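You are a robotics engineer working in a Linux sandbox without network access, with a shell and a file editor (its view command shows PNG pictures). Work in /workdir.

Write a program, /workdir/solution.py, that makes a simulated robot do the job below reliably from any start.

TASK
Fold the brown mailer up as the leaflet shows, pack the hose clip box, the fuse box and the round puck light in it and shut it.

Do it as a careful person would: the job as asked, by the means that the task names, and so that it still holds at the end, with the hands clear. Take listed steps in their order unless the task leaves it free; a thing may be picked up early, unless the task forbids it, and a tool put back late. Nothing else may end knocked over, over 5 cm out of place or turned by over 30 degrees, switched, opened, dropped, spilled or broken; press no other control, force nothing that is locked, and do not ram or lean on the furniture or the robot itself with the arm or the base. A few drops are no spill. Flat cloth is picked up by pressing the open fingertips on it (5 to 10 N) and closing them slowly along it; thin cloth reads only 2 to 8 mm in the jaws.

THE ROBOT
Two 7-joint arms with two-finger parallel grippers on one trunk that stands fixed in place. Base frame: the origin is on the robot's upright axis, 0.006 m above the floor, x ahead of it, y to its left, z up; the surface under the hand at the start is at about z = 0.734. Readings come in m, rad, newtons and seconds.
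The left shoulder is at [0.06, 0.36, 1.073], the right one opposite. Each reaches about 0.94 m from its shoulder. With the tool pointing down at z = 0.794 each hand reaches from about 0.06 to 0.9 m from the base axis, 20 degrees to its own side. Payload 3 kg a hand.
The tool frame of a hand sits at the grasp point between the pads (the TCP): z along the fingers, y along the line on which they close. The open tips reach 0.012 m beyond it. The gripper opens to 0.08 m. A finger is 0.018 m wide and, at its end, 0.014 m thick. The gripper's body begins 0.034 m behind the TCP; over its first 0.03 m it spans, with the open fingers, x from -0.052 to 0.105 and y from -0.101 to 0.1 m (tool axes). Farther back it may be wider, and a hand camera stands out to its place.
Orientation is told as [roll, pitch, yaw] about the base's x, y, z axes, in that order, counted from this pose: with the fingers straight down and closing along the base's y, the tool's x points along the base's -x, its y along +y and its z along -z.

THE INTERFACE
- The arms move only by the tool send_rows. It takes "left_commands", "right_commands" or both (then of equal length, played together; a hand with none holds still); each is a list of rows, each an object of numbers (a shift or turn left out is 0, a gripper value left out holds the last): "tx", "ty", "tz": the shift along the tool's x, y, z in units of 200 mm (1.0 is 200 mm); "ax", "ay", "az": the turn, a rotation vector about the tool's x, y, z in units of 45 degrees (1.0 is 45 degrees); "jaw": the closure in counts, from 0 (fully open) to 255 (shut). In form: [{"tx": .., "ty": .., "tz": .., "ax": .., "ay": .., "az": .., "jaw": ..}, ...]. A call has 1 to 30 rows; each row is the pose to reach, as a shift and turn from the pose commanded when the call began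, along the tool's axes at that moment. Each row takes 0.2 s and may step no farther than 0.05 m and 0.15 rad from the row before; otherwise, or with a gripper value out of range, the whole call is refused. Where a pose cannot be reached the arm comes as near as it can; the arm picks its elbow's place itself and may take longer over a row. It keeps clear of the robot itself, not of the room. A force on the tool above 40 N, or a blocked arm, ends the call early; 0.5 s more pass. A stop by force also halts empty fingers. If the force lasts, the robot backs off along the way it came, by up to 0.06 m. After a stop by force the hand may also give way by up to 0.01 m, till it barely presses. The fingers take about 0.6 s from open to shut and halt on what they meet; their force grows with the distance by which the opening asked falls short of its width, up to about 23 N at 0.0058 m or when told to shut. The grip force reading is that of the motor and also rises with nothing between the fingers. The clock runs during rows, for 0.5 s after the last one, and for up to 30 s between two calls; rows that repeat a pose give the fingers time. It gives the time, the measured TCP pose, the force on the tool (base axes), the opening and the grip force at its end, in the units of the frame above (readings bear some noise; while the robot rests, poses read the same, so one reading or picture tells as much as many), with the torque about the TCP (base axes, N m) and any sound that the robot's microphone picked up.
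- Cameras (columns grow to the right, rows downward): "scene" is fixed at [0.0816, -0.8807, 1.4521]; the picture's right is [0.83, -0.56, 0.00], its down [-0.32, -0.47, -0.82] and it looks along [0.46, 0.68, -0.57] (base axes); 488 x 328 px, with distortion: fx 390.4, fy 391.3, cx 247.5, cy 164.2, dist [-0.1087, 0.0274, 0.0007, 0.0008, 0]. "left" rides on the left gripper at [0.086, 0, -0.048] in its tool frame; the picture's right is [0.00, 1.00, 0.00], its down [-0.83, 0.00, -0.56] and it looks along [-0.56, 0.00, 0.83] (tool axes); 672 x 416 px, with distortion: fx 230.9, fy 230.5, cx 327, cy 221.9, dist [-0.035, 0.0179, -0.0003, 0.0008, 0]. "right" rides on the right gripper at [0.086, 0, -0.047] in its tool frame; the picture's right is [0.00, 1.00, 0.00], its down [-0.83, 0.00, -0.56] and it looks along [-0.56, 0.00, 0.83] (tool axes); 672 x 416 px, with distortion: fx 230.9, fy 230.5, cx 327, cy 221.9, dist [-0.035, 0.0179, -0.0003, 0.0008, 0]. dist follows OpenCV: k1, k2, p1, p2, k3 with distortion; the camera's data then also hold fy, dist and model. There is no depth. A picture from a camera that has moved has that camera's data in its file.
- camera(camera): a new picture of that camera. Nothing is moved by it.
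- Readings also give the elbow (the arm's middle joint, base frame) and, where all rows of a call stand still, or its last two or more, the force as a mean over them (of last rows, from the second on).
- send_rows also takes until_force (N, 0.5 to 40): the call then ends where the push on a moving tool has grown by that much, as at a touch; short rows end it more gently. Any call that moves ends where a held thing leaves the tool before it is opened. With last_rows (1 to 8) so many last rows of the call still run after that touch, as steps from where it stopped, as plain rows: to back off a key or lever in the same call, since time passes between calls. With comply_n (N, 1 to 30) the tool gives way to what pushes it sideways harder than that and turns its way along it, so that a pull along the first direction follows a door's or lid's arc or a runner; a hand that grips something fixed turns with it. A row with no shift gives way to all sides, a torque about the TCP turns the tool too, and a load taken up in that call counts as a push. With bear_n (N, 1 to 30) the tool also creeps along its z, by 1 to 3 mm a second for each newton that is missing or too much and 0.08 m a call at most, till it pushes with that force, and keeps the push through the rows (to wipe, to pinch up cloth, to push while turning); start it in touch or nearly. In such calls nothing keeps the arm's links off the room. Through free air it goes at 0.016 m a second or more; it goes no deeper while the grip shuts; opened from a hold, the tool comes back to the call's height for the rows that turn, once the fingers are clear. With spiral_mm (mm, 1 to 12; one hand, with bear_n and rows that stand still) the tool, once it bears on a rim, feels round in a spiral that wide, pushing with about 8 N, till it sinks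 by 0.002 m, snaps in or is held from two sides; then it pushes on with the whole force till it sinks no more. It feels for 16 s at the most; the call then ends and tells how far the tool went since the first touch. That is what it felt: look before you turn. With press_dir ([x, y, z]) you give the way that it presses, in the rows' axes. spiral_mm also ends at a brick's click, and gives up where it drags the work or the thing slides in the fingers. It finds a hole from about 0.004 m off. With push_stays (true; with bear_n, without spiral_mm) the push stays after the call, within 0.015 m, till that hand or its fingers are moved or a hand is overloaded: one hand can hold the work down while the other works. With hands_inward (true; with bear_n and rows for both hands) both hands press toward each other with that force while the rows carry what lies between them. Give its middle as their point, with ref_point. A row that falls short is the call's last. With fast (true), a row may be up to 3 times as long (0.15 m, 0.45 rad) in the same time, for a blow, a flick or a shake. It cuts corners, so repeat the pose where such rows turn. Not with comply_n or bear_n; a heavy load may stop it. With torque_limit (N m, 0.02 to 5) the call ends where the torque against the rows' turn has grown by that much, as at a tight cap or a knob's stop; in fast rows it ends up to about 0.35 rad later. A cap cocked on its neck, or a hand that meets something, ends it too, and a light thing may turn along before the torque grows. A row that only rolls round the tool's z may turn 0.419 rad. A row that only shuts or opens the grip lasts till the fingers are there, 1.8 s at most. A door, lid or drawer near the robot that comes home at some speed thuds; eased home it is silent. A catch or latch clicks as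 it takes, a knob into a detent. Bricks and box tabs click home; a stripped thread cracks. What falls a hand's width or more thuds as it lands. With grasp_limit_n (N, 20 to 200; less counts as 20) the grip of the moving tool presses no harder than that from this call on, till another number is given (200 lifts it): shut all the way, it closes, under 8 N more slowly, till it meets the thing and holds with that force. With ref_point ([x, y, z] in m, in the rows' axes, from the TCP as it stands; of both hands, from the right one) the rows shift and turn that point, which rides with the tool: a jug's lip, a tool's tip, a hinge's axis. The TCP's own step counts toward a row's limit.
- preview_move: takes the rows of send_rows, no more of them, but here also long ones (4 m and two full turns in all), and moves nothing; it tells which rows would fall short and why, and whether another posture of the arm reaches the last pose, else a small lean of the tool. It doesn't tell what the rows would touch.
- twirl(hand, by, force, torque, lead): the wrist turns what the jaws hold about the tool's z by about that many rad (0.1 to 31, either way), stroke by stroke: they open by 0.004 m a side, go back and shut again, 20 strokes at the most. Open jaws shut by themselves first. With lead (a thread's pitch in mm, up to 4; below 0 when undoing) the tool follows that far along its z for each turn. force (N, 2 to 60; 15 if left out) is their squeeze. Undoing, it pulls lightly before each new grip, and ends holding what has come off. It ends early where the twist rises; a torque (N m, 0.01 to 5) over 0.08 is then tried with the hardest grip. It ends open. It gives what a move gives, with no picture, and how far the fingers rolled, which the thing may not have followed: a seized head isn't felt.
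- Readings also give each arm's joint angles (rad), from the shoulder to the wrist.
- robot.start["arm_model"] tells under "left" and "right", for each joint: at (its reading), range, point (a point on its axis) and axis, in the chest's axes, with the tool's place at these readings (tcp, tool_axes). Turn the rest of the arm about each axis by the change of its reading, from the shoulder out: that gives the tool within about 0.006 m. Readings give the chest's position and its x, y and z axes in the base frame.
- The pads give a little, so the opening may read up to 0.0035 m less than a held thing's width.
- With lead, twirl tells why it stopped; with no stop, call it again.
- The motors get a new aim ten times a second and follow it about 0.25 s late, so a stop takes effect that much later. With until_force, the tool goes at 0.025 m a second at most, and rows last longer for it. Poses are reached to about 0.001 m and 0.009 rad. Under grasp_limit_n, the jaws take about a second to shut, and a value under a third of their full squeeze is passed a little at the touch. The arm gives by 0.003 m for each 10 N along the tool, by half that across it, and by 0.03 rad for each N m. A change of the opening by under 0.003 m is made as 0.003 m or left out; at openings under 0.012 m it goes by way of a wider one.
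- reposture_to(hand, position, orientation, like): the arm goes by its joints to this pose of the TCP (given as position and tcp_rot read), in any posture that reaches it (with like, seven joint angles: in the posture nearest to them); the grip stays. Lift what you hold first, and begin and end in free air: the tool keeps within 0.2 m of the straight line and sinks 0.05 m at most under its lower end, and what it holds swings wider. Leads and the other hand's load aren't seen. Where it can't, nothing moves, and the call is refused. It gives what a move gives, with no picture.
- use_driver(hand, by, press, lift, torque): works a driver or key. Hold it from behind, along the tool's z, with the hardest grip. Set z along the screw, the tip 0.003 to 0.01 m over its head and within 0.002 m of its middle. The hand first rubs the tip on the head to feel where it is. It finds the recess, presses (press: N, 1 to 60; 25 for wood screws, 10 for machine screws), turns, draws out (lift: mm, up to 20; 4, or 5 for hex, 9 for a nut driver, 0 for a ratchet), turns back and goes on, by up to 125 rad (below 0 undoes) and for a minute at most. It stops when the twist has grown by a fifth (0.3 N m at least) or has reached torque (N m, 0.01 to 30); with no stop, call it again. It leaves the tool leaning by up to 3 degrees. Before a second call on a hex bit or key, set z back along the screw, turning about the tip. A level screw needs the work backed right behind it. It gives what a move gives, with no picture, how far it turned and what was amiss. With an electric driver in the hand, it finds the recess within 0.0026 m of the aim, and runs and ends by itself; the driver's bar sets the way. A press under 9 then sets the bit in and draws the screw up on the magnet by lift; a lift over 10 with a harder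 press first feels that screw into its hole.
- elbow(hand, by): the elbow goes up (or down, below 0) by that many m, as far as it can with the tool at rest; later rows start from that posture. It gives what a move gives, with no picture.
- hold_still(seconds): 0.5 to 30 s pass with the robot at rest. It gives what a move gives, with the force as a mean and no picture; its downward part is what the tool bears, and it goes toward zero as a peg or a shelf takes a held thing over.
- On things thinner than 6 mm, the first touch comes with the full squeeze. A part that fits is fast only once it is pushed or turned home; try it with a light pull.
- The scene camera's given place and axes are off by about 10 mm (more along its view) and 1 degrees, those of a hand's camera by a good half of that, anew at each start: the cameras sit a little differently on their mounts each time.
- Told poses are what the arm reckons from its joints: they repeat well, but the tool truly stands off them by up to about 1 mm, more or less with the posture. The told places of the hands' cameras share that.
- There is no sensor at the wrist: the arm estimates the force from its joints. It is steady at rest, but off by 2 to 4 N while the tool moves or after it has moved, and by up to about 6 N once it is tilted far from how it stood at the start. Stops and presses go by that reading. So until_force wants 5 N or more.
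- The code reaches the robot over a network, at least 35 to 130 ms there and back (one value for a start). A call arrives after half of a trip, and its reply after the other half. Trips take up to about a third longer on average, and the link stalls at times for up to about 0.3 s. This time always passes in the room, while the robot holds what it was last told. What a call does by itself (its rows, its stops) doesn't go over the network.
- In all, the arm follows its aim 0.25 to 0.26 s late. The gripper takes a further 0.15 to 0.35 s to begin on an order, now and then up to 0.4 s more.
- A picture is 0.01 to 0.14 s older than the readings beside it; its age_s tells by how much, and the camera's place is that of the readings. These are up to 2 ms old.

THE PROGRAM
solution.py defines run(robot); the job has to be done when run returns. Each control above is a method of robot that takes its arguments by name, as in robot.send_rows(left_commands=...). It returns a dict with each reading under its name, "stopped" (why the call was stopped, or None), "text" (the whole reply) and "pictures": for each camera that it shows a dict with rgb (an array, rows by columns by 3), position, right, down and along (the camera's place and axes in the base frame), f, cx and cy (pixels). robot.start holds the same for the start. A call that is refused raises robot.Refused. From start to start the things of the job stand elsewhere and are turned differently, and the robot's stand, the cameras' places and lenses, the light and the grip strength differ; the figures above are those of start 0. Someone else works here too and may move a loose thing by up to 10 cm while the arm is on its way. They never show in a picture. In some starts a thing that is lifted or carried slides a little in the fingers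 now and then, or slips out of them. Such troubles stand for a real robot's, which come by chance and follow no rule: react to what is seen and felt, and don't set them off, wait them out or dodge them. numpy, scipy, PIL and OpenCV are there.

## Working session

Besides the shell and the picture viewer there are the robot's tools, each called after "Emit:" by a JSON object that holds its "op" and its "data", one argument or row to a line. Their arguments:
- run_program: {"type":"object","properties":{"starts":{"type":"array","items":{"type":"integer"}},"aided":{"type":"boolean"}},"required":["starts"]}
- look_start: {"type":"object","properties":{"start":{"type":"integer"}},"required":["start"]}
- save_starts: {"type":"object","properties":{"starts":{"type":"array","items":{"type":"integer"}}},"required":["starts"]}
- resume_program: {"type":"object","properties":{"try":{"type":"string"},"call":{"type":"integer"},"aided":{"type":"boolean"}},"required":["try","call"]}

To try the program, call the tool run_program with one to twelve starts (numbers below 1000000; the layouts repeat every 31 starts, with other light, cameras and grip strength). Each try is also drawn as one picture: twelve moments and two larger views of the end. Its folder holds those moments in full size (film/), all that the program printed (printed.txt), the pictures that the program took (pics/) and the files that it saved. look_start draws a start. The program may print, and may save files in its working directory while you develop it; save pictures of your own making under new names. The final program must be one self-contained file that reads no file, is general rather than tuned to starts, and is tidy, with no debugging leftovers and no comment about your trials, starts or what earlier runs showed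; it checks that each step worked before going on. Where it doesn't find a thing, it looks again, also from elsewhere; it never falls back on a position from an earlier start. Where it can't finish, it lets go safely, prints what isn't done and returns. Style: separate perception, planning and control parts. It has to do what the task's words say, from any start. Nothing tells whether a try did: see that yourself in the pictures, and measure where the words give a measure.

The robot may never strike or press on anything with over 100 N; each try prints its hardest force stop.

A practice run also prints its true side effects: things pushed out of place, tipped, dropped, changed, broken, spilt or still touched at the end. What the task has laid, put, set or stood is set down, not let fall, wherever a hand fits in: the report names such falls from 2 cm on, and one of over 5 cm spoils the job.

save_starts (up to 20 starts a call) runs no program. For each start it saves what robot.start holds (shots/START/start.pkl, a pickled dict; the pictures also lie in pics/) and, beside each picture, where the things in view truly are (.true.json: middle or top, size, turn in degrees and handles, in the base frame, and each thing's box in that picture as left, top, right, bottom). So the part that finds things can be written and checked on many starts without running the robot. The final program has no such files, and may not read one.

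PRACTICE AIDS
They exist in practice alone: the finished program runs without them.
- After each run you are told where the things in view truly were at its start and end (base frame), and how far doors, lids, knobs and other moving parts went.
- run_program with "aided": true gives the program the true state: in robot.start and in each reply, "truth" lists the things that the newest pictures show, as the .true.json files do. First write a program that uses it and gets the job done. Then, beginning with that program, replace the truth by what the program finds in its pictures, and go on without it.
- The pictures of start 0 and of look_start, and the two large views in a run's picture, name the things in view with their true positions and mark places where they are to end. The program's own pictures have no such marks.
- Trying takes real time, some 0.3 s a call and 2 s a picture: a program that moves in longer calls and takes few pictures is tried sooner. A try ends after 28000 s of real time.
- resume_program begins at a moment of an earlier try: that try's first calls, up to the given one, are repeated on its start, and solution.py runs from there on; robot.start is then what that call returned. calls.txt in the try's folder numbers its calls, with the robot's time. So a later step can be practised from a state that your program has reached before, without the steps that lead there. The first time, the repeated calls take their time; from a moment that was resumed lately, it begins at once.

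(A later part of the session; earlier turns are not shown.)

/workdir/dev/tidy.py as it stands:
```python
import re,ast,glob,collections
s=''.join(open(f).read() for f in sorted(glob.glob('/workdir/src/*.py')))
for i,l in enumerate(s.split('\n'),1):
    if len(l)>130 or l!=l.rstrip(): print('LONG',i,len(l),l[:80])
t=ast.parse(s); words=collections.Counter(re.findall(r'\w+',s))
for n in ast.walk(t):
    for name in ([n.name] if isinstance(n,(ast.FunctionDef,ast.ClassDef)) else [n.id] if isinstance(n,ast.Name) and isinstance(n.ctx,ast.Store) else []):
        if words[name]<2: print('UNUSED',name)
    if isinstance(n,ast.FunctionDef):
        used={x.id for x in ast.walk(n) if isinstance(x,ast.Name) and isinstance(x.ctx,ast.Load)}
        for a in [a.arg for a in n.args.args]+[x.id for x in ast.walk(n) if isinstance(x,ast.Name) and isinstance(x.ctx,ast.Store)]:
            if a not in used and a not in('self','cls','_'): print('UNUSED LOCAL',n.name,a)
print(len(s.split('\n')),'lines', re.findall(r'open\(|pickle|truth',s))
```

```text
truly, at the start (base frame, m): brown mailer middle [0.452, 0.048, 0.739], turned -122.0 degrees; hose clip box middle [0.487, -0.32, 0.747], turned -65.0 degrees; brown mailer inside top [0.455, 0.046, 0.74], turned -122.0 degrees; fuse box middle [0.698, 0.371, 0.746], turned -101.0 degrees; round puck light middle [0.716, 0.123, 0.746], turned 77.0 degrees; brown mailer left inner wall middle [0.563, 0.228, 0.739], turned to 0.0 degrees (shut 90.0, open 0.0); brown mailer left wall top middle [0.544, 0.197, 0.739], turned to 0.0 degrees (shut 90.0, open 0.0); brown mailer left outer wall middle [0.524, 0.165, 0.739], turned to 0.0 degrees (shut 90.0, open 0.0); brown mailer right lid wing middle [0.555, -0.155, 0.739], turned to 0.0 degrees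 (shut 90.0, open 0.0); brown mailer left front ear middle [0.437, 0.209, 0.739], turned to -0.0 degrees (shut 90.0, open 0.0); brown mailer left back ear middle [0.602, 0.107, 0.739], turned to 0.0 degrees (shut 90.0, open 0.0); brown mailer lid middle [0.617, -0.054, 0.739], turned to -0.0 degrees (shut 90.0, open 0.0); brown mailer right back ear middle [0.466, -0.112, 0.739], turned to 0.0 degrees (shut 90.0, open 0.0); brown mailer tuck flap middle [0.696, -0.103, 0.739], turned to -0.0 degrees (shut 90.0, open 0.0); brown mailer back wall middle [0.535, -0.004, 0.739], turned to -0.0 degrees (shut 90.0, open 0.0); brown mailer left lid wing middle [0.679, 0.045, 0.739], turned to 0.0 degrees (shut 90.0, open 0.0)
truly, at the end (base frame, m): brown mailer middle [0.511, 0.007, 0.739], turned 1.0 degrees; brown mailer left wall top middle [0.411, 0.005, 0.807], turned to 87.8 degrees (shut 90.0, open 0.0); brown mailer lid middle [0.511, 0.007, 0.804], turned to 91.1 degrees (shut 90.0, open 0.0); brown mailer front wall middle [0.512, -0.057, 0.772], turned to 89.3 degrees (shut 90.0, open 0.0); brown mailer back wall middle [0.51, 0.07, 0.773], turned to 91.0 degrees (shut 90.0, open 0.0); brown mailer tuck flap middle [0.512, -0.054, 0.771], turned to 88.5 degrees (shut 90.0, open 0.0); brown mailer left lid wing middle [0.42, 0.006, 0.779], turned to 92.5 degrees (shut 90.0, open 0.0); brown mailer left outer wall middle [0.408, 0.005, 0.773], turned to 89.6 degrees (shut 90.0, open 0.0); brown mailer right wall top middle [0.611, 0.009, 0.807], turned to 87.4 degrees (shut 90.0, open 0.0); brown mailer right inner wall middle [0.607, 0.009, 0.773], turned to 92.0 degrees (shut 90.0, open 0.0); brown mailer right outer wall middle [0.615, 0.009, 0.773], turned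 to 89.6 degrees (shut 90.0, open 0.0)
truly, parts that move: brown mailer left inner wall turns from 90 (shut) to 0 (open) degrees: 0 at the start, 0 to 136.4 on the way, 91.6 at the end; brown mailer left wall top turns from 90 (shut) to 0 (open) degrees: 0 at the start, 0 to 91.3 on the way, 87.8 at the end; brown mailer left outer wall turns from 90 (shut) to 0 (open) degrees: 0 at the start, 0 to 90.4 on the way, 89.6 at the end; brown mailer right lid wing turns from 90 (shut) to 0 (open) degrees: 0 at the start, 0 to 159.7 on the way, 92.7 at the end; brown mailer left front ear turns from 90 (shut) to 0 (open) degrees: -0 at the start, -22.2 to 153.4 on the way, 89.6 at the end; brown mailer left back ear turns from 90 (shut) to 0 (open) degrees: 0 at the start, -21.1 to 149.2 on the way, 89.6 at the end; brown mailer lid turns from 90 (shut) to 0 (open) degrees: -0 at the start, -1.5 to 91.1 on the way, 91.1 at the end; brown mailer right back ear turns from 90 (shut) to 0 (open) degrees: 0 at the start, -21.1 to 146.1 on the way, 89.6 at the end
The mailer is folded, packed and shut.

start 443: the program ran to its end; ended at 1198 s after 559 calls; force stops 0; side effects: none; picture: runs/088_start443/film.png
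truly, at the start (base frame, m): brown mailer middle [0.54, -0.02, 0.742], turned -62.0 degrees; hose clip box middle [0.657, -0.416, 0.75], turned -163.0 degrees; brown mailer inside top [0.544, -0.019, 0.744], turned -62.0 degrees; fuse box middle [0.675, 0.321, 0.75], turned -122.0 degrees; round puck light middle [0.377, 0.32, 0.75], turned 41.0 degrees; brown mailer left lid wing middle [0.656, 0.176, 0.742], turned to 0.0 degrees (shut 90.0, open 0.0); brown mailer left back ear middle [0.564, 0.139, 0.742], turned to 0.0 degrees (shut 90.0, open 0.0); brown mailer left inner wall middle [0.44, 0.166, 0.742], turned to 0.0 degrees (shut 90.0, open 0.0); brown mailer right front ear middle [0.517, -0.18, 0.742], turned to -0.0 degrees (shut 90.0, open 0.0); brown mailer left wall top middle [0.457, 0.133, 0.742], turned to 0.0 degrees (shut 90.0, open 0.0); brown mailer right inner wall middle [0.641, -0.207, 0.742], turned to 0.0 degrees (shut 90.0, open 0.0); brown mailer right wall top middle [0.624, -0.174, 0.742], turned to 0.0 degrees (shut 90.0, open 0.0); brown mailer right outer wall middle [0.606, -0.141, 0.742], turned to 0.0 degrees (shut 90.0, open 0.0); brown mailer left outer wall middle [0.475, 0.1, 0.742], turned to 0.0 degrees (shut 90.0, open 0.0); brown mailer front wall middle [0.455, -0.067, 0.742], turned to 0.0 degrees (shut 90.0, open 0.0); brown mailer right back ear middle [0.687, -0.088, 0.742], turned to 0.0 degrees (shut 90.0, open 0.0)
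truly, at the end (base frame, m): brown mailer middle [0.511, 0.01, 0.742], turned 0.0 degrees; brown mailer left wall top middle [0.41, 0.009, 0.811], turned to 87.7 degrees (shut 90.0, open 0.0); brown mailer lid middle [0.511, 0.011, 0.808], turned to 91.5 degrees (shut 90.0, open 0.0); brown mailer back wall middle [0.51, 0.074, 0.777], turned to 90.6 degrees (shut 90.0, open 0.0); brown mailer front wall middle [0.511, -0.054, 0.776], turned to 89.3 degrees (shut 90.0, open 0.0); brown mailer tuck flap middle [0.511, -0.051, 0.775], turned to 88.1 degrees (shut 90.0, open 0.0); brown mailer left lid wing middle [0.42, 0.01, 0.783], turned to 92.2 degrees (shut 90.0, open 0.0); brown mailer right wall top middle [0.611, 0.011, 0.811], turned to 87.5 degrees (shut 90.0, open 0.0); brown mailer left outer wall middle [0.407, 0.009, 0.777], turned to 89.6 degrees (shut 90.0, open 0.0); brown mailer right inner wall middle [0.607, 0.011, 0.777], turned to 91.9 degrees (shut 90.0, open 0.0); brown mailer right outer wall middle [0.614, 0.011, 0.777], turned to 89.6 degrees (shut 90.0, open 0.0)
truly, parts that move: brown mailer left lid wing turns from 90 (shut) to 0 (open) degrees: 0 at the start, 0 to 158.1 on the way, 92.2 at the end; brown mailer left back ear turns from 90 (shut) to 0 (open) degrees: 0 at the start, -24 to 146.9 on the way, 89.6 at the end; brown mailer left inner wall turns from 90 (shut) to 0 (open) degrees: 0 at the start, 0 to 134.4 on the way, 91.7 at the end; brown mailer right front ear turns from 90 (shut) to 0 (open) degrees: -0 at the start, -22.8 to 151.6 on the way, 89.6 at the end; brown mailer left wall top turns from 90 (shut) to 0 (open) degrees: 0 at the start, 0 to 91.2 on the way, 87.7 at the end; brown mailer right inner wall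 turns from 90 (shut) to 0 (open) degrees: 0 at the start, 0 to 140 on the way, 91.9 at the end; brown mailer right wall top turns from 90 (shut) to 0 (open) degrees: 0 at the start, -0.1 to 91.8 on the way, 87.5 at the end; brown mailer right outer wall turns from 90 (shut) to 0 (open) degrees: 0 at the start, 0 to 90.5 on the way, 89.6 at the end
The mailer is folded, packed and shut.

start 444: the program ran to its end; ended at 1325 s after 600 calls; force stops 0; side effects: none; picture: runs/088_start444/film.png
truly, at the start (base frame, m): brown mailer middle [0.6, 0.112, 0.742], turned -154.0 degrees; hose clip box middle [0.598, -0.431, 0.75], turned -38.0 degrees; brown mailer inside top [0.602, 0.108, 0.743], turned -154.0 degrees; fuse box middle [0.557, 0.319, 0.749], turned 41.0 degrees; round puck light middle [0.396, 0.326, 0.749], turned -155.0 degrees; brown mailer tuck flap middle [0.728, -0.145, 0.742], turned to 0.0 degrees (shut 90.0, open 0.0); brown mailer lid middle [0.687, -0.062, 0.742], turned to -0.0 degrees (shut 90.0, open 0.0); brown mailer right lid wing middle [0.582, -0.115, 0.742], turned to 0.0 degrees (shut 90.0, open 0.0); mailer leaflet middle [0.869, -0.346, 0.873], turned -62.0 degrees; brown mailer left front ear middle [0.673, 0.256, 0.742], turned to -0.0 degrees (shut 90.0, open 0.0); brown mailer front wall middle [0.557, 0.199, 0.742], turned to 0.0 degrees (shut 90.0, open 0.0); brown mailer back wall middle [0.644, 0.024, 0.742], turned to 0.0 degrees (shut 90.0, open 0.0); brown mailer left lid wing middle [0.793, -0.011, 0.742], turned to 0.0 degrees (shut 90.0, open 0.0); brown mailer right back ear middle [0.528, -0.032, 0.742], turned to 0.0 degrees (shut 90.0, open 0.0); brown mailer left back ear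 middle [0.759, 0.082, 0.742], turned to 0.0 degrees (shut 90.0, open 0.0); brown mailer right front ear middle [0.442, 0.141, 0.742], turned to 0.0 degrees (shut 90.0, open 0.0)
truly, at the end (base frame, m): brown mailer middle [0.511, 0.006, 0.742], turned -1.0 degrees; brown mailer left wall top middle [0.411, 0.007, 0.81], turned to 87.4 degrees (shut 90.0, open 0.0); brown mailer lid middle [0.511, 0.006, 0.807], turned to 91.2 degrees (shut 90.0, open 0.0); brown mailer front wall middle [0.51, -0.059, 0.775], turned to 89.3 degrees (shut 90.0, open 0.0); brown mailer back wall middle [0.512, 0.069, 0.776], turned to 90.9 degrees (shut 90.0, open 0.0); brown mailer tuck flap middle [0.51, -0.056, 0.774], turned to 88.4 degrees (shut 90.0, open 0.0); brown mailer left lid wing middle [0.42, 0.008, 0.782], turned to 92.4 degrees (shut 90.0, open 0.0); brown mailer left inner wall middle [0.415, 0.007, 0.777], turned to 92.0 degrees (shut 90.0, open 0.0); brown mailer left outer wall middle [0.408, 0.007, 0.776], turned to 89.6 degrees (shut 90.0, open 0.0); brown mailer right wall top middle [0.611, 0.004, 0.81], turned to 87.4 degrees (shut 90.0, open 0.0); brown mailer right inner wall middle [0.608, 0.004, 0.777], turned to 91.9 degrees (shut 90.0, open 0.0); brown mailer right outer wall middle [0.615, 0.004, 0.776], turned to 89.6 degrees (shut 90.0, open 0.0)
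truly, parts that move: brown mailer tuck flap turns from 90 (shut) to 0 (open) degrees: 0 at the start, 0 to 108.8 on the way, 88.4 at the end; brown mailer lid turns from 90 (shut) to 0 (open) degrees: -0 at the start, -2 to 91.2 on the way, 91.2 at the end; brown mailer right lid wing turns from 90 (shut) to 0 (open) degrees: 0 at the start, 0 to 159.3 on the way, 92.7 at the end; brown mailer left front ear turns from 90 (shut) to 0 (open) degrees: -0 at the start, -20.6 to 150.5 on the way, 89.6 at the end; brown mailer front wall turns from 90 (shut) to 0 (open) degrees: 0 at the start, 0 to 143.9 on the way, 89.3 at the end; brown mailer back wall turns from 90 (shut) to 0 (open) degrees: 0 at the start, 0 to 145.7 on the way, 90.9 at the end; brown mailer left lid wing turns from 90 (shut) to 0 (open) degrees: 0 at the start, -0.1 to 159 on the way, 92.4 at the end; brown mailer right back ear turns from 90 (shut) to 0 (open) degrees: 0 at the start, -22.1 to 147.1 on the way, 89.6 at the end
The mailer is folded, packed and shut.

start 445: the program ran to its end; ended at 1449 s after 678 calls; force stops 1, the hardest at 40 N; side effects: none; picture: runs/088_start445/film.png
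truly, at the start (base frame, m): brown mailer middle [0.618, 0.0, 0.738], turned 170.0 degrees; hose clip box middle [0.565, -0.386, 0.746], turned -76.0 degrees; brown mailer inside top [0.617, -0.004, 0.739], turned 170.0 degrees; fuse box middle [0.707, 0.248, 0.745], turned 13.0 degrees; round puck light middle [0.461, 0.263, 0.745], turned 117.0 degrees; brown mailer right lid wing middle [0.469, -0.173, 0.738], turned to 0.0 degrees (shut 90.0, open 0.0); brown mailer right back ear middle [0.475, -0.073, 0.738], turned to 0.0 degrees (shut 90.0, open 0.0); brown mailer lid middle [0.585, -0.191, 0.738], turned to -0.0 degrees (shut 90.0, open 0.0); brown mailer back wall middle [0.601, -0.096, 0.738], turned to -0.0 degrees (shut 90.0, open 0.0); brown mailer tuck flap middle [0.57, -0.283, 0.738], turned to -0.0 degrees (shut 90.0, open 0.0); brown mailer right outer wall middle [0.482, 0.023, 0.738], turned to 0.0 degrees (shut 90.0, open 0.0); brown mailer right wall top middle [0.445, 0.03, 0.738], turned to 0.0 degrees (shut 90.0, open 0.0); brown mailer right front ear middle [0.507, 0.117, 0.738], turned to -0.0 degrees (shut 90.0, open 0.0); brown mailer right inner wall middle [0.409, 0.036, 0.738], turned to 0.0 degrees (shut 90.0, open 0.0); brown mailer left lid wing middle [0.701, -0.212, 0.738], turned to 0.0 degrees (shut 90.0, open 0.0); brown mailer front wall middle [0.634, 0.097, 0.738], turned to 0.0 degrees (shut 90.0, open 0.0)
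truly, at the end (base frame, m): brown mailer middle [0.512, -0.003, 0.738], turned 1.0 degrees; brown mailer left wall top middle [0.412, -0.005, 0.806], turned to 87.3 degrees (shut 90.0, open 0.0); brown mailer lid middle [0.512, -0.002, 0.804], turned to 91.4 degrees (shut 90.0, open 0.0); brown mailer back wall middle [0.51, 0.061, 0.772], turned to 90.8 degrees (shut 90.0, open 0.0); brown mailer front wall middle [0.513, -0.067, 0.772], turned to 89.3 degrees (shut 90.0, open 0.0); brown mailer left lid wing middle [0.421, -0.004, 0.778], turned to 93.8 degrees (shut 90.0, open 0.0); brown mailer right wall top middle [0.612, -0.001, 0.806], turned to 87.8 degrees (shut 90.0, open 0.0); brown mailer left inner wall middle [0.415, -0.005, 0.773], turned to 92.1 degrees (shut 90.0, open 0.0); brown mailer left outer wall middle [0.408, -0.005, 0.772], turned to 89.6 degrees (shut 90.0, open 0.0); brown mailer right inner wall middle [0.608, -0.001, 0.773], turned to 91.6 degrees (shut 90.0, open 0.0); brown mailer right outer wall middle [0.615, -0.001, 0.772], turned to 89.6 degrees (shut 90.0, open 0.0)
truly, parts that move: brown mailer right lid wing turns from 90 (shut) to 0 (open) degrees: 0 at the start, 0 to 162.5 on the way, 94.6 at the end; brown mailer right back ear turns from 90 (shut) to 0 (open) degrees: 0 at the start, -21.6 to 150 on the way, 89.6 at the end; brown mailer lid turns from 90 (shut) to 0 (open) degrees: -0 at the start, -3.5 to 91.4 on the way, 91.4 at the end; brown mailer back wall turns from 90 (shut) to 0 (open) degrees: -0 at the start, -0 to 145.5 on the way, 90.8 at the end; brown mailer tuck flap turns from 90 (shut) to 0 (open) degrees: -0 at the start, -0 to 110.3 on the way, 88.2 at the end; brown mailer right outer wall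 turns from 90 (shut) to 0 (open) degrees: 0 at the start, 0 to 90.5 on the way, 89.6 at the end; brown mailer right wall top turns from 90 (shut) to 0 (open) degrees: 0 at the start, -0.1 to 91.7 on the way, 87.8 at the end; brown mailer right front ear turns from 90 (shut) to 0 (open) degrees: -0 at the start, -19.1 to 151.3 on the way, 89.6 at the end
While trying to set the back wall upright: stopped in row 1 (right hand): the force on the tool passed its limit at 40 N (the readings are from after the stop); the commanded pose is now the measured one
While trying to roll in the right wall: the right hand met something
While trying to pack the round puck light: the round puck light slipped from the fingers
While trying to pack the round puck light: the round puck light slipped from the fingers
The mailer is folded, packed and shut.

start 446: the program ran to its end; ended at 1408 s after 685 calls; force stops 0; side effects: none; picture: runs/088_start446/film.png
truly, at the start (base frame, m): brown mailer middle [0.486, 0.153, 0.741], turned -82.0 degrees; hose clip box middle [0.647, -0.114, 0.749], turned -90.0 degrees; brown mailer inside top [0.49, 0.154, 0.743], turned -82.0 degrees; fuse box middle [0.716, 0.484, 0.749], turned -151.0 degrees; round puck light middle [0.606, 0.4, 0.749], turned -15.0 degrees; brown mailer right back ear middle [0.599, 0.039, 0.741], turned to 0.0 degrees (shut 90.0, open 0.0); brown mailer right outer wall middle [0.505, 0.017, 0.741], turned to 0.0 degrees (shut 90.0, open 0.0); brown mailer left inner wall middle [0.457, 0.363, 0.741], turned to 0.0 degrees (shut 90.0, open 0.0); brown mailer right wall top middle [0.51, -0.02, 0.741], turned to 0.0 degrees (shut 90.0, open 0.0); brown mailer right inner wall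 middle [0.515, -0.056, 0.741], turned to 0.0 degrees (shut 90.0, open 0.0); brown mailer left wall top middle [0.462, 0.326, 0.741], turned to 0.0 degrees (shut 90.0, open 0.0); brown mailer left back ear middle [0.564, 0.294, 0.741], turned to 0.0 degrees (shut 90.0, open 0.0); brown mailer left outer wall middle [0.467, 0.289, 0.741], turned to 0.0 degrees (shut 90.0, open 0.0); brown mailer right lid wing middle [0.695, 0.064, 0.741], turned to 0.0 degrees (shut 90.0, open 0.0); brown mailer back wall middle [0.583, 0.167, 0.741], turned to -0.0 degrees (shut 90.0, open 0.0); brown mailer right front ear middle [0.408, 0.012, 0.741], turned to -0.0 degrees (shut 90.0, open 0.0)
truly, at the end (base frame, m): brown mailer middle [0.52, -0.001, 0.741], turned 0.0 degrees; brown mailer left wall top middle [0.42, -0.001, 0.809], turned to 87.8 degrees (shut 90.0, open 0.0); brown mailer lid middle [0.52, 0.0, 0.807], turned to 91.5 degrees (shut 90.0, open 0.0); brown mailer back wall middle [0.52, 0.063, 0.775], turned to 90.7 degrees (shut 90.0, open 0.0); brown mailer front wall middle [0.521, -0.065, 0.775], turned to 89.4 degrees (shut 90.0, open 0.0); brown mailer tuck flap middle [0.521, -0.062, 0.774], turned to 88.1 degrees (shut 90.0, open 0.0); brown mailer left lid wing middle [0.43, 0.0, 0.782], turned to 92.9 degrees (shut 90.0, open 0.0); brown mailer left inner wall middle [0.424, -0.001, 0.776], turned to 91.6 degrees (shut 90.0, open 0.0); brown mailer right wall top middle [0.621, 0.0, 0.809], turned to 87.5 degrees (shut 90.0, open 0.0); brown mailer left outer wall middle [0.417, -0.001, 0.775], turned to 89.6 degrees (shut 90.0, open 0.0); brown mailer right inner wall middle [0.617, 0.0, 0.776], turned to 91.8 degrees (shut 90.0, open 0.0); brown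 mailer right outer wall middle [0.624, 0.0, 0.775], turned to 89.6 degrees (shut 90.0, open 0.0)
truly, parts that move: brown mailer right back ear turns from 90 (shut) to 0 (open) degrees: 0 at the start, -23.4 to 145.1 on the way, 89.6 at the end; brown mailer right outer wall turns from 90 (shut) to 0 (open) degrees: 0 at the start, 0 to 90.5 on the way, 89.6 at the end; brown mailer left inner wall turns from 90 (shut) to 0 (open) degrees: 0 at the start, 0 to 136.3 on the way, 91.6 at the end; brown mailer right wall top turns from 90 (shut) to 0 (open) degrees: 0 at the start, -0.1 to 91.5 on the way, 87.5 at the end; brown mailer right inner wall turns from 90 (shut) to 0 (open) degrees: 0 at the start, 0 to 140.8 on the way, 91.8 at the end; brown mailer left wall top turns from 90 (shut) to 0 (open) degrees: 0 at the start, -0.1 to 91.3 on the way, 87.8 at the end; brown mailer left back ear turns from 90 (shut) to 0 (open) degrees: 0 at the start, -23.4 to 144.3 on the way, 89.6 at the end; brown mailer left outer wall turns from 90 (shut) to 0 (open) degrees: 0 at the start, 0 to 90.4 on the way, 89.6 at the end
While making room: the hose clip box is not between the fingers
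While trying to pack the fuse box: the fuse box slipped from the fingers
While making room: the fuse box lay too close to the mailer
The mailer is folded, packed and shut.

start 463: the program ran to its end; ended at 1316 s after 601 calls; force stops 0; side effects: none; picture: runs/088_start463/film.png
truly, at the start (base frame, m): brown mailer middle [0.389, 0.01, 0.735], turned -76.0 degrees; hose clip box middle [0.372, -0.443, 0.743], turned 96.0 degrees; brown mailer inside top [0.393, 0.011, 0.736], turned -76.0 degrees; fuse box middle [0.654, 0.252, 0.742], turned -152.0 degrees; round puck light middle [0.382, 0.369, 0.742], turned -11.0 degrees; brown mailer right inner wall middle [0.439, -0.196, 0.735], turned to 0.0 degrees (shut 90.0, open 0.0); brown mailer right wall top middle [0.43, -0.16, 0.735], turned to 0.0 degrees (shut 90.0, open 0.0); brown mailer right back ear middle [0.514, -0.092, 0.735], turned to 0.0 degrees (shut 90.0, open 0.0); brown mailer right outer wall middle [0.422, -0.124, 0.735], turned to 0.0 degrees (shut 90.0, open 0.0); brown mailer right lid wing middle [0.607, -0.058, 0.735], turned to 0.0 degrees (shut 90.0, open 0.0); mailer leaflet middle [0.693, -0.355, 0.866], turned -75.0 degrees; brown mailer left lid wing middle [0.552, 0.17, 0.735], turned to 0.0 degrees (shut 90.0, open 0.0); brown mailer right front ear middle [0.326, -0.138, 0.735], turned to -0.0 degrees (shut 90.0, open 0.0); brown mailer left back ear middle [0.453, 0.158, 0.735], turned to 0.0 degrees (shut 90.0, open 0.0); brown mailer back wall middle [0.485, 0.033, 0.735], turned to -0.0 degrees (shut 90.0, open 0.0); brown mailer left inner wall middle [0.34, 0.216, 0.735], turned to 0.0 degrees (shut 90.0, open 0.0)
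truly, at the end (base frame, m): brown mailer middle [0.509, 0.054, 0.735], turned 0.0 degrees; brown mailer left wall top middle [0.409, 0.055, 0.803], turned to 87.9 degrees (shut 90.0, open 0.0); brown mailer lid middle [0.509, 0.055, 0.8], turned to 91.2 degrees (shut 90.0, open 0.0); brown mailer front wall middle [0.509, -0.01, 0.768], turned to 89.3 degrees (shut 90.0, open 0.0); brown mailer back wall middle [0.51, 0.118, 0.769], turned to 90.9 degrees (shut 90.0, open 0.0); brown mailer tuck flap middle [0.509, -0.007, 0.767], turned to 88.4 degrees (shut 90.0, open 0.0); brown mailer left lid wing middle [0.42, 0.056, 0.775], turned to 95.4 degrees (shut 90.0, open 0.0); brown mailer right wall top middle [0.609, 0.054, 0.803], turned to 87.6 degrees (shut 90.0, open 0.0); brown mailer left outer wall middle [0.406, 0.055, 0.769], turned to 89.6 degrees (shut 90.0, open 0.0); brown mailer right inner wall middle [0.606, 0.054, 0.769], turned to 91.8 degrees (shut 90.0, open 0.0); brown mailer right outer wall middle [0.613, 0.054, 0.769], turned to 89.6 degrees (shut 90.0, open 0.0); mailer leaflet middle [0.693, -0.355, 0.866], turned -75.0 degrees
truly, parts that move: brown mailer right inner wall turns from 90 (shut) to 0 (open) degrees: 0 at the start, 0 to 139.3 on the way, 91.8 at the end; brown mailer right wall top turns from 90 (shut) to 0 (open) degrees: 0 at the start, -0.1 to 91.4 on the way, 87.6 at the end; brown mailer right back ear turns from 90 (shut) to 0 (open) degrees: 0 at the start, -27.8 to 148.6 on the way, 89.6 at the end; brown mailer right outer wall turns from 90 (shut) to 0 (open) degrees: 0 at the start, 0 to 90.5 on the way, 89.6 at the end; brown mailer right lid wing turns from 90 (shut) to 0 (open) degrees: 0 at the start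, 0 to 161.2 on the way, 94.1 at the end; brown mailer left lid wing turns from 90 (shut) to 0 (open) degrees: 0 at the start, 0 to 163.4 on the way, 95.4 at the end; brown mailer right front ear turns from 90 (shut) to 0 (open) degrees: -0 at the start, -23.4 to 150.8 on the way, 89.6 at the end; brown mailer left back ear turns from 90 (shut) to 0 (open) degrees: 0 at the start, -27.8 to 150.3 on the way, 89.6 at the end
The mailer is folded, packed and shut.
```

```bash
cd /workdir; md5sum solution.py final_088.py runs/088_start463/solution.py; cat dev/sheet.py; python3 dev/sheet.py '088*'; python3 dev/tidy.py; grep -n "open(\|truth\|pickle\|import " solution.py; grep -n "print(" solution.py
```

```text
591044bff9f1a7eb8bda18adbdf0e3d6  solution.py
591044bff9f1a7eb8bda18adbdf0e3d6  final_088.py
591044bff9f1a7eb8bda18adbdf0e3d6  runs/088_start463/solution.py
import sys,glob,json,numpy as np
from PIL import Image,ImageDraw
tiles=[]
def crop(f,c):
    d=json.load(open(f[:-4]+'.json')); p=np.array(c)-d['position']; x,y,z=(p@np.array(d[k]) for k in('right','down','along'))
    u,v=d['cx']+d['f']*x/z,d['cy']+d['f']*y/z
    return Image.open(f).convert('RGB').crop((int(u-85),int(v-85),int(u+85),int(v+85))).rotate(180).resize((255,255),Image.LANCZOS)
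def score(im):
    a=np.array(im).astype(float)[60:200,50:205]+8; r,b=np.log(a[...,0]/a[...,1]),np.log(a[...,2]/a[...,1])
    return min(((r>.65)&(b>-.45)).sum(),((b>.27)&(r<-.3)).sum(),((abs(r)<.14)&(abs(b)<.2)&(a[...,1]>110)).sum())
for d in sorted(glob.glob('/workdir/runs/'+sys.argv[1])):
    P=sorted(glob.glob(d+'/pics/*.png'),key=lambda f:int(f.split('/')[-1].split('_')[0]))
    a=max((crop(f,(.54,0,.76)) for f in P[-18:-6]),key=score); b=crop(P[-1],(.51,0,.79))
    t=Image.new('RGB',(515,258)); t.paste(a,(0,0)); t.paste(b,(255,0)); ImageDraw.Draw(t).text((4,4),d[-3:],fill='yellow'); tiles.append(t)
S=Image.new('RGB',(515*3,258*((len(tiles)+2)//3)))
for i,t in enumerate(tiles): S.paste(t,(515*(i%3),258*(i//3)))
S.save('/tmp/m.png')
UNUSED run
1720 lines []
6:import itertools
7:import math
8:import re
9:from collections import namedtuple
10:from functools import partial
12:import cv2
13:import numpy as np
14:from scipy.ndimage import map_coordinates
15:from scipy.spatial.transform import Rotation
1182:        print(f"While trying to {name}: {setback}")
1408:                print(f"While making room: {setback}")
1715:        print("The mailer is folded, packed and shut.")
1717:        print(f"Stopped: {reason}. Not done: {', '.join(step.name for step in steps)}.")
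```

View /tmp/m.png

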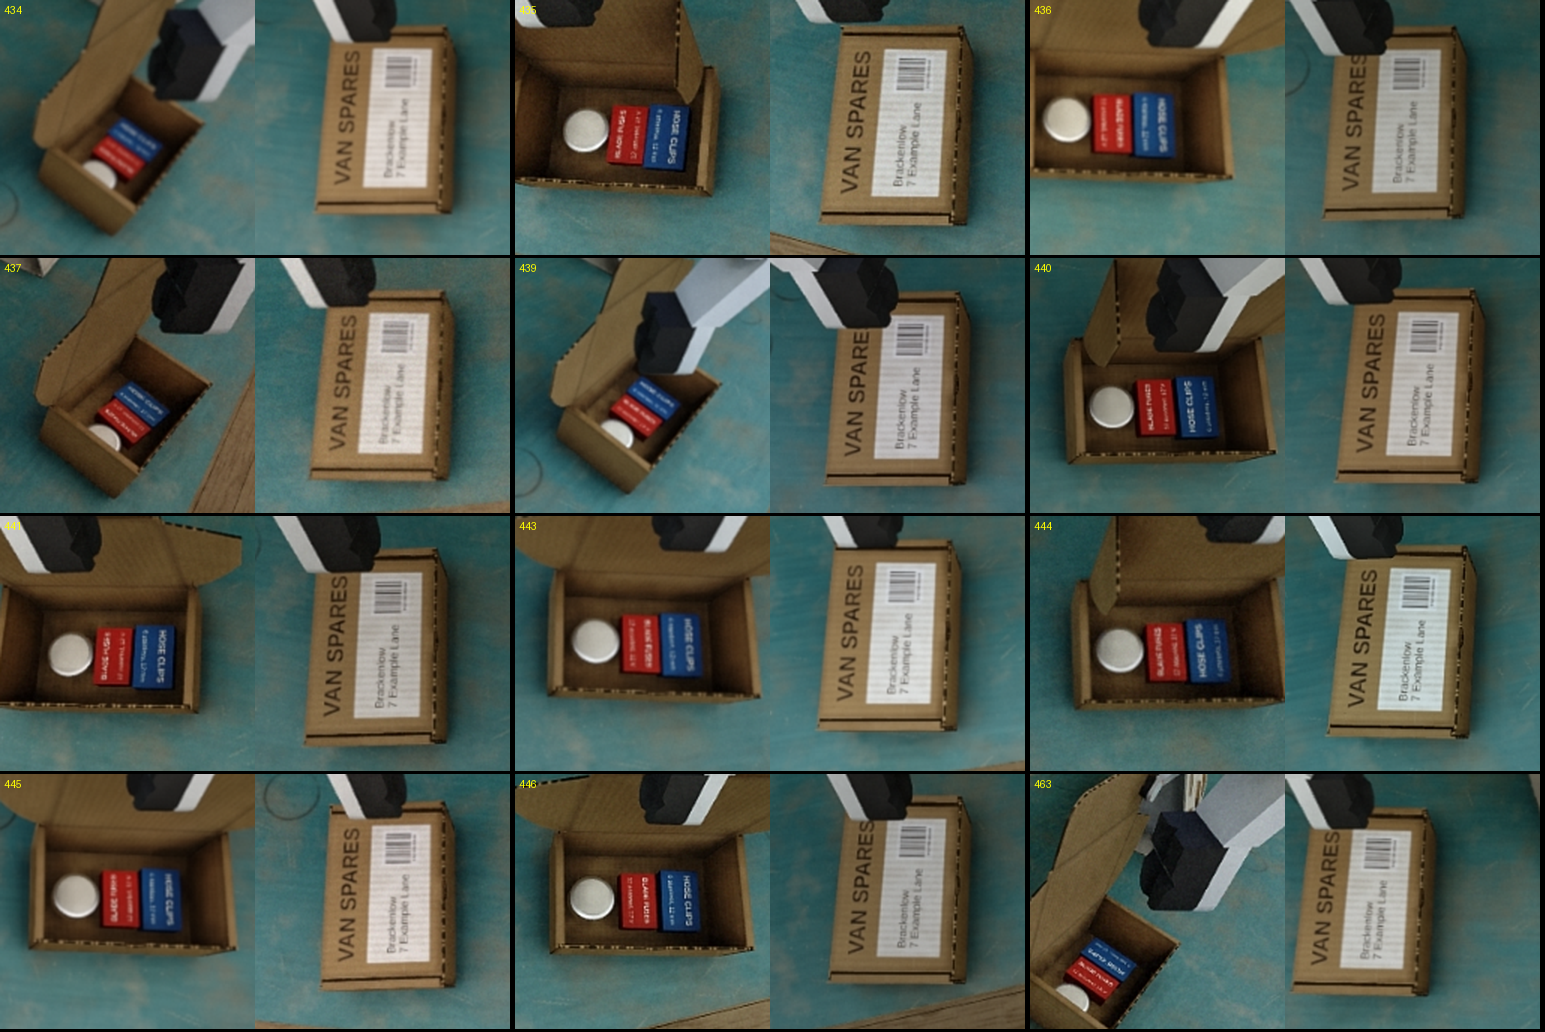

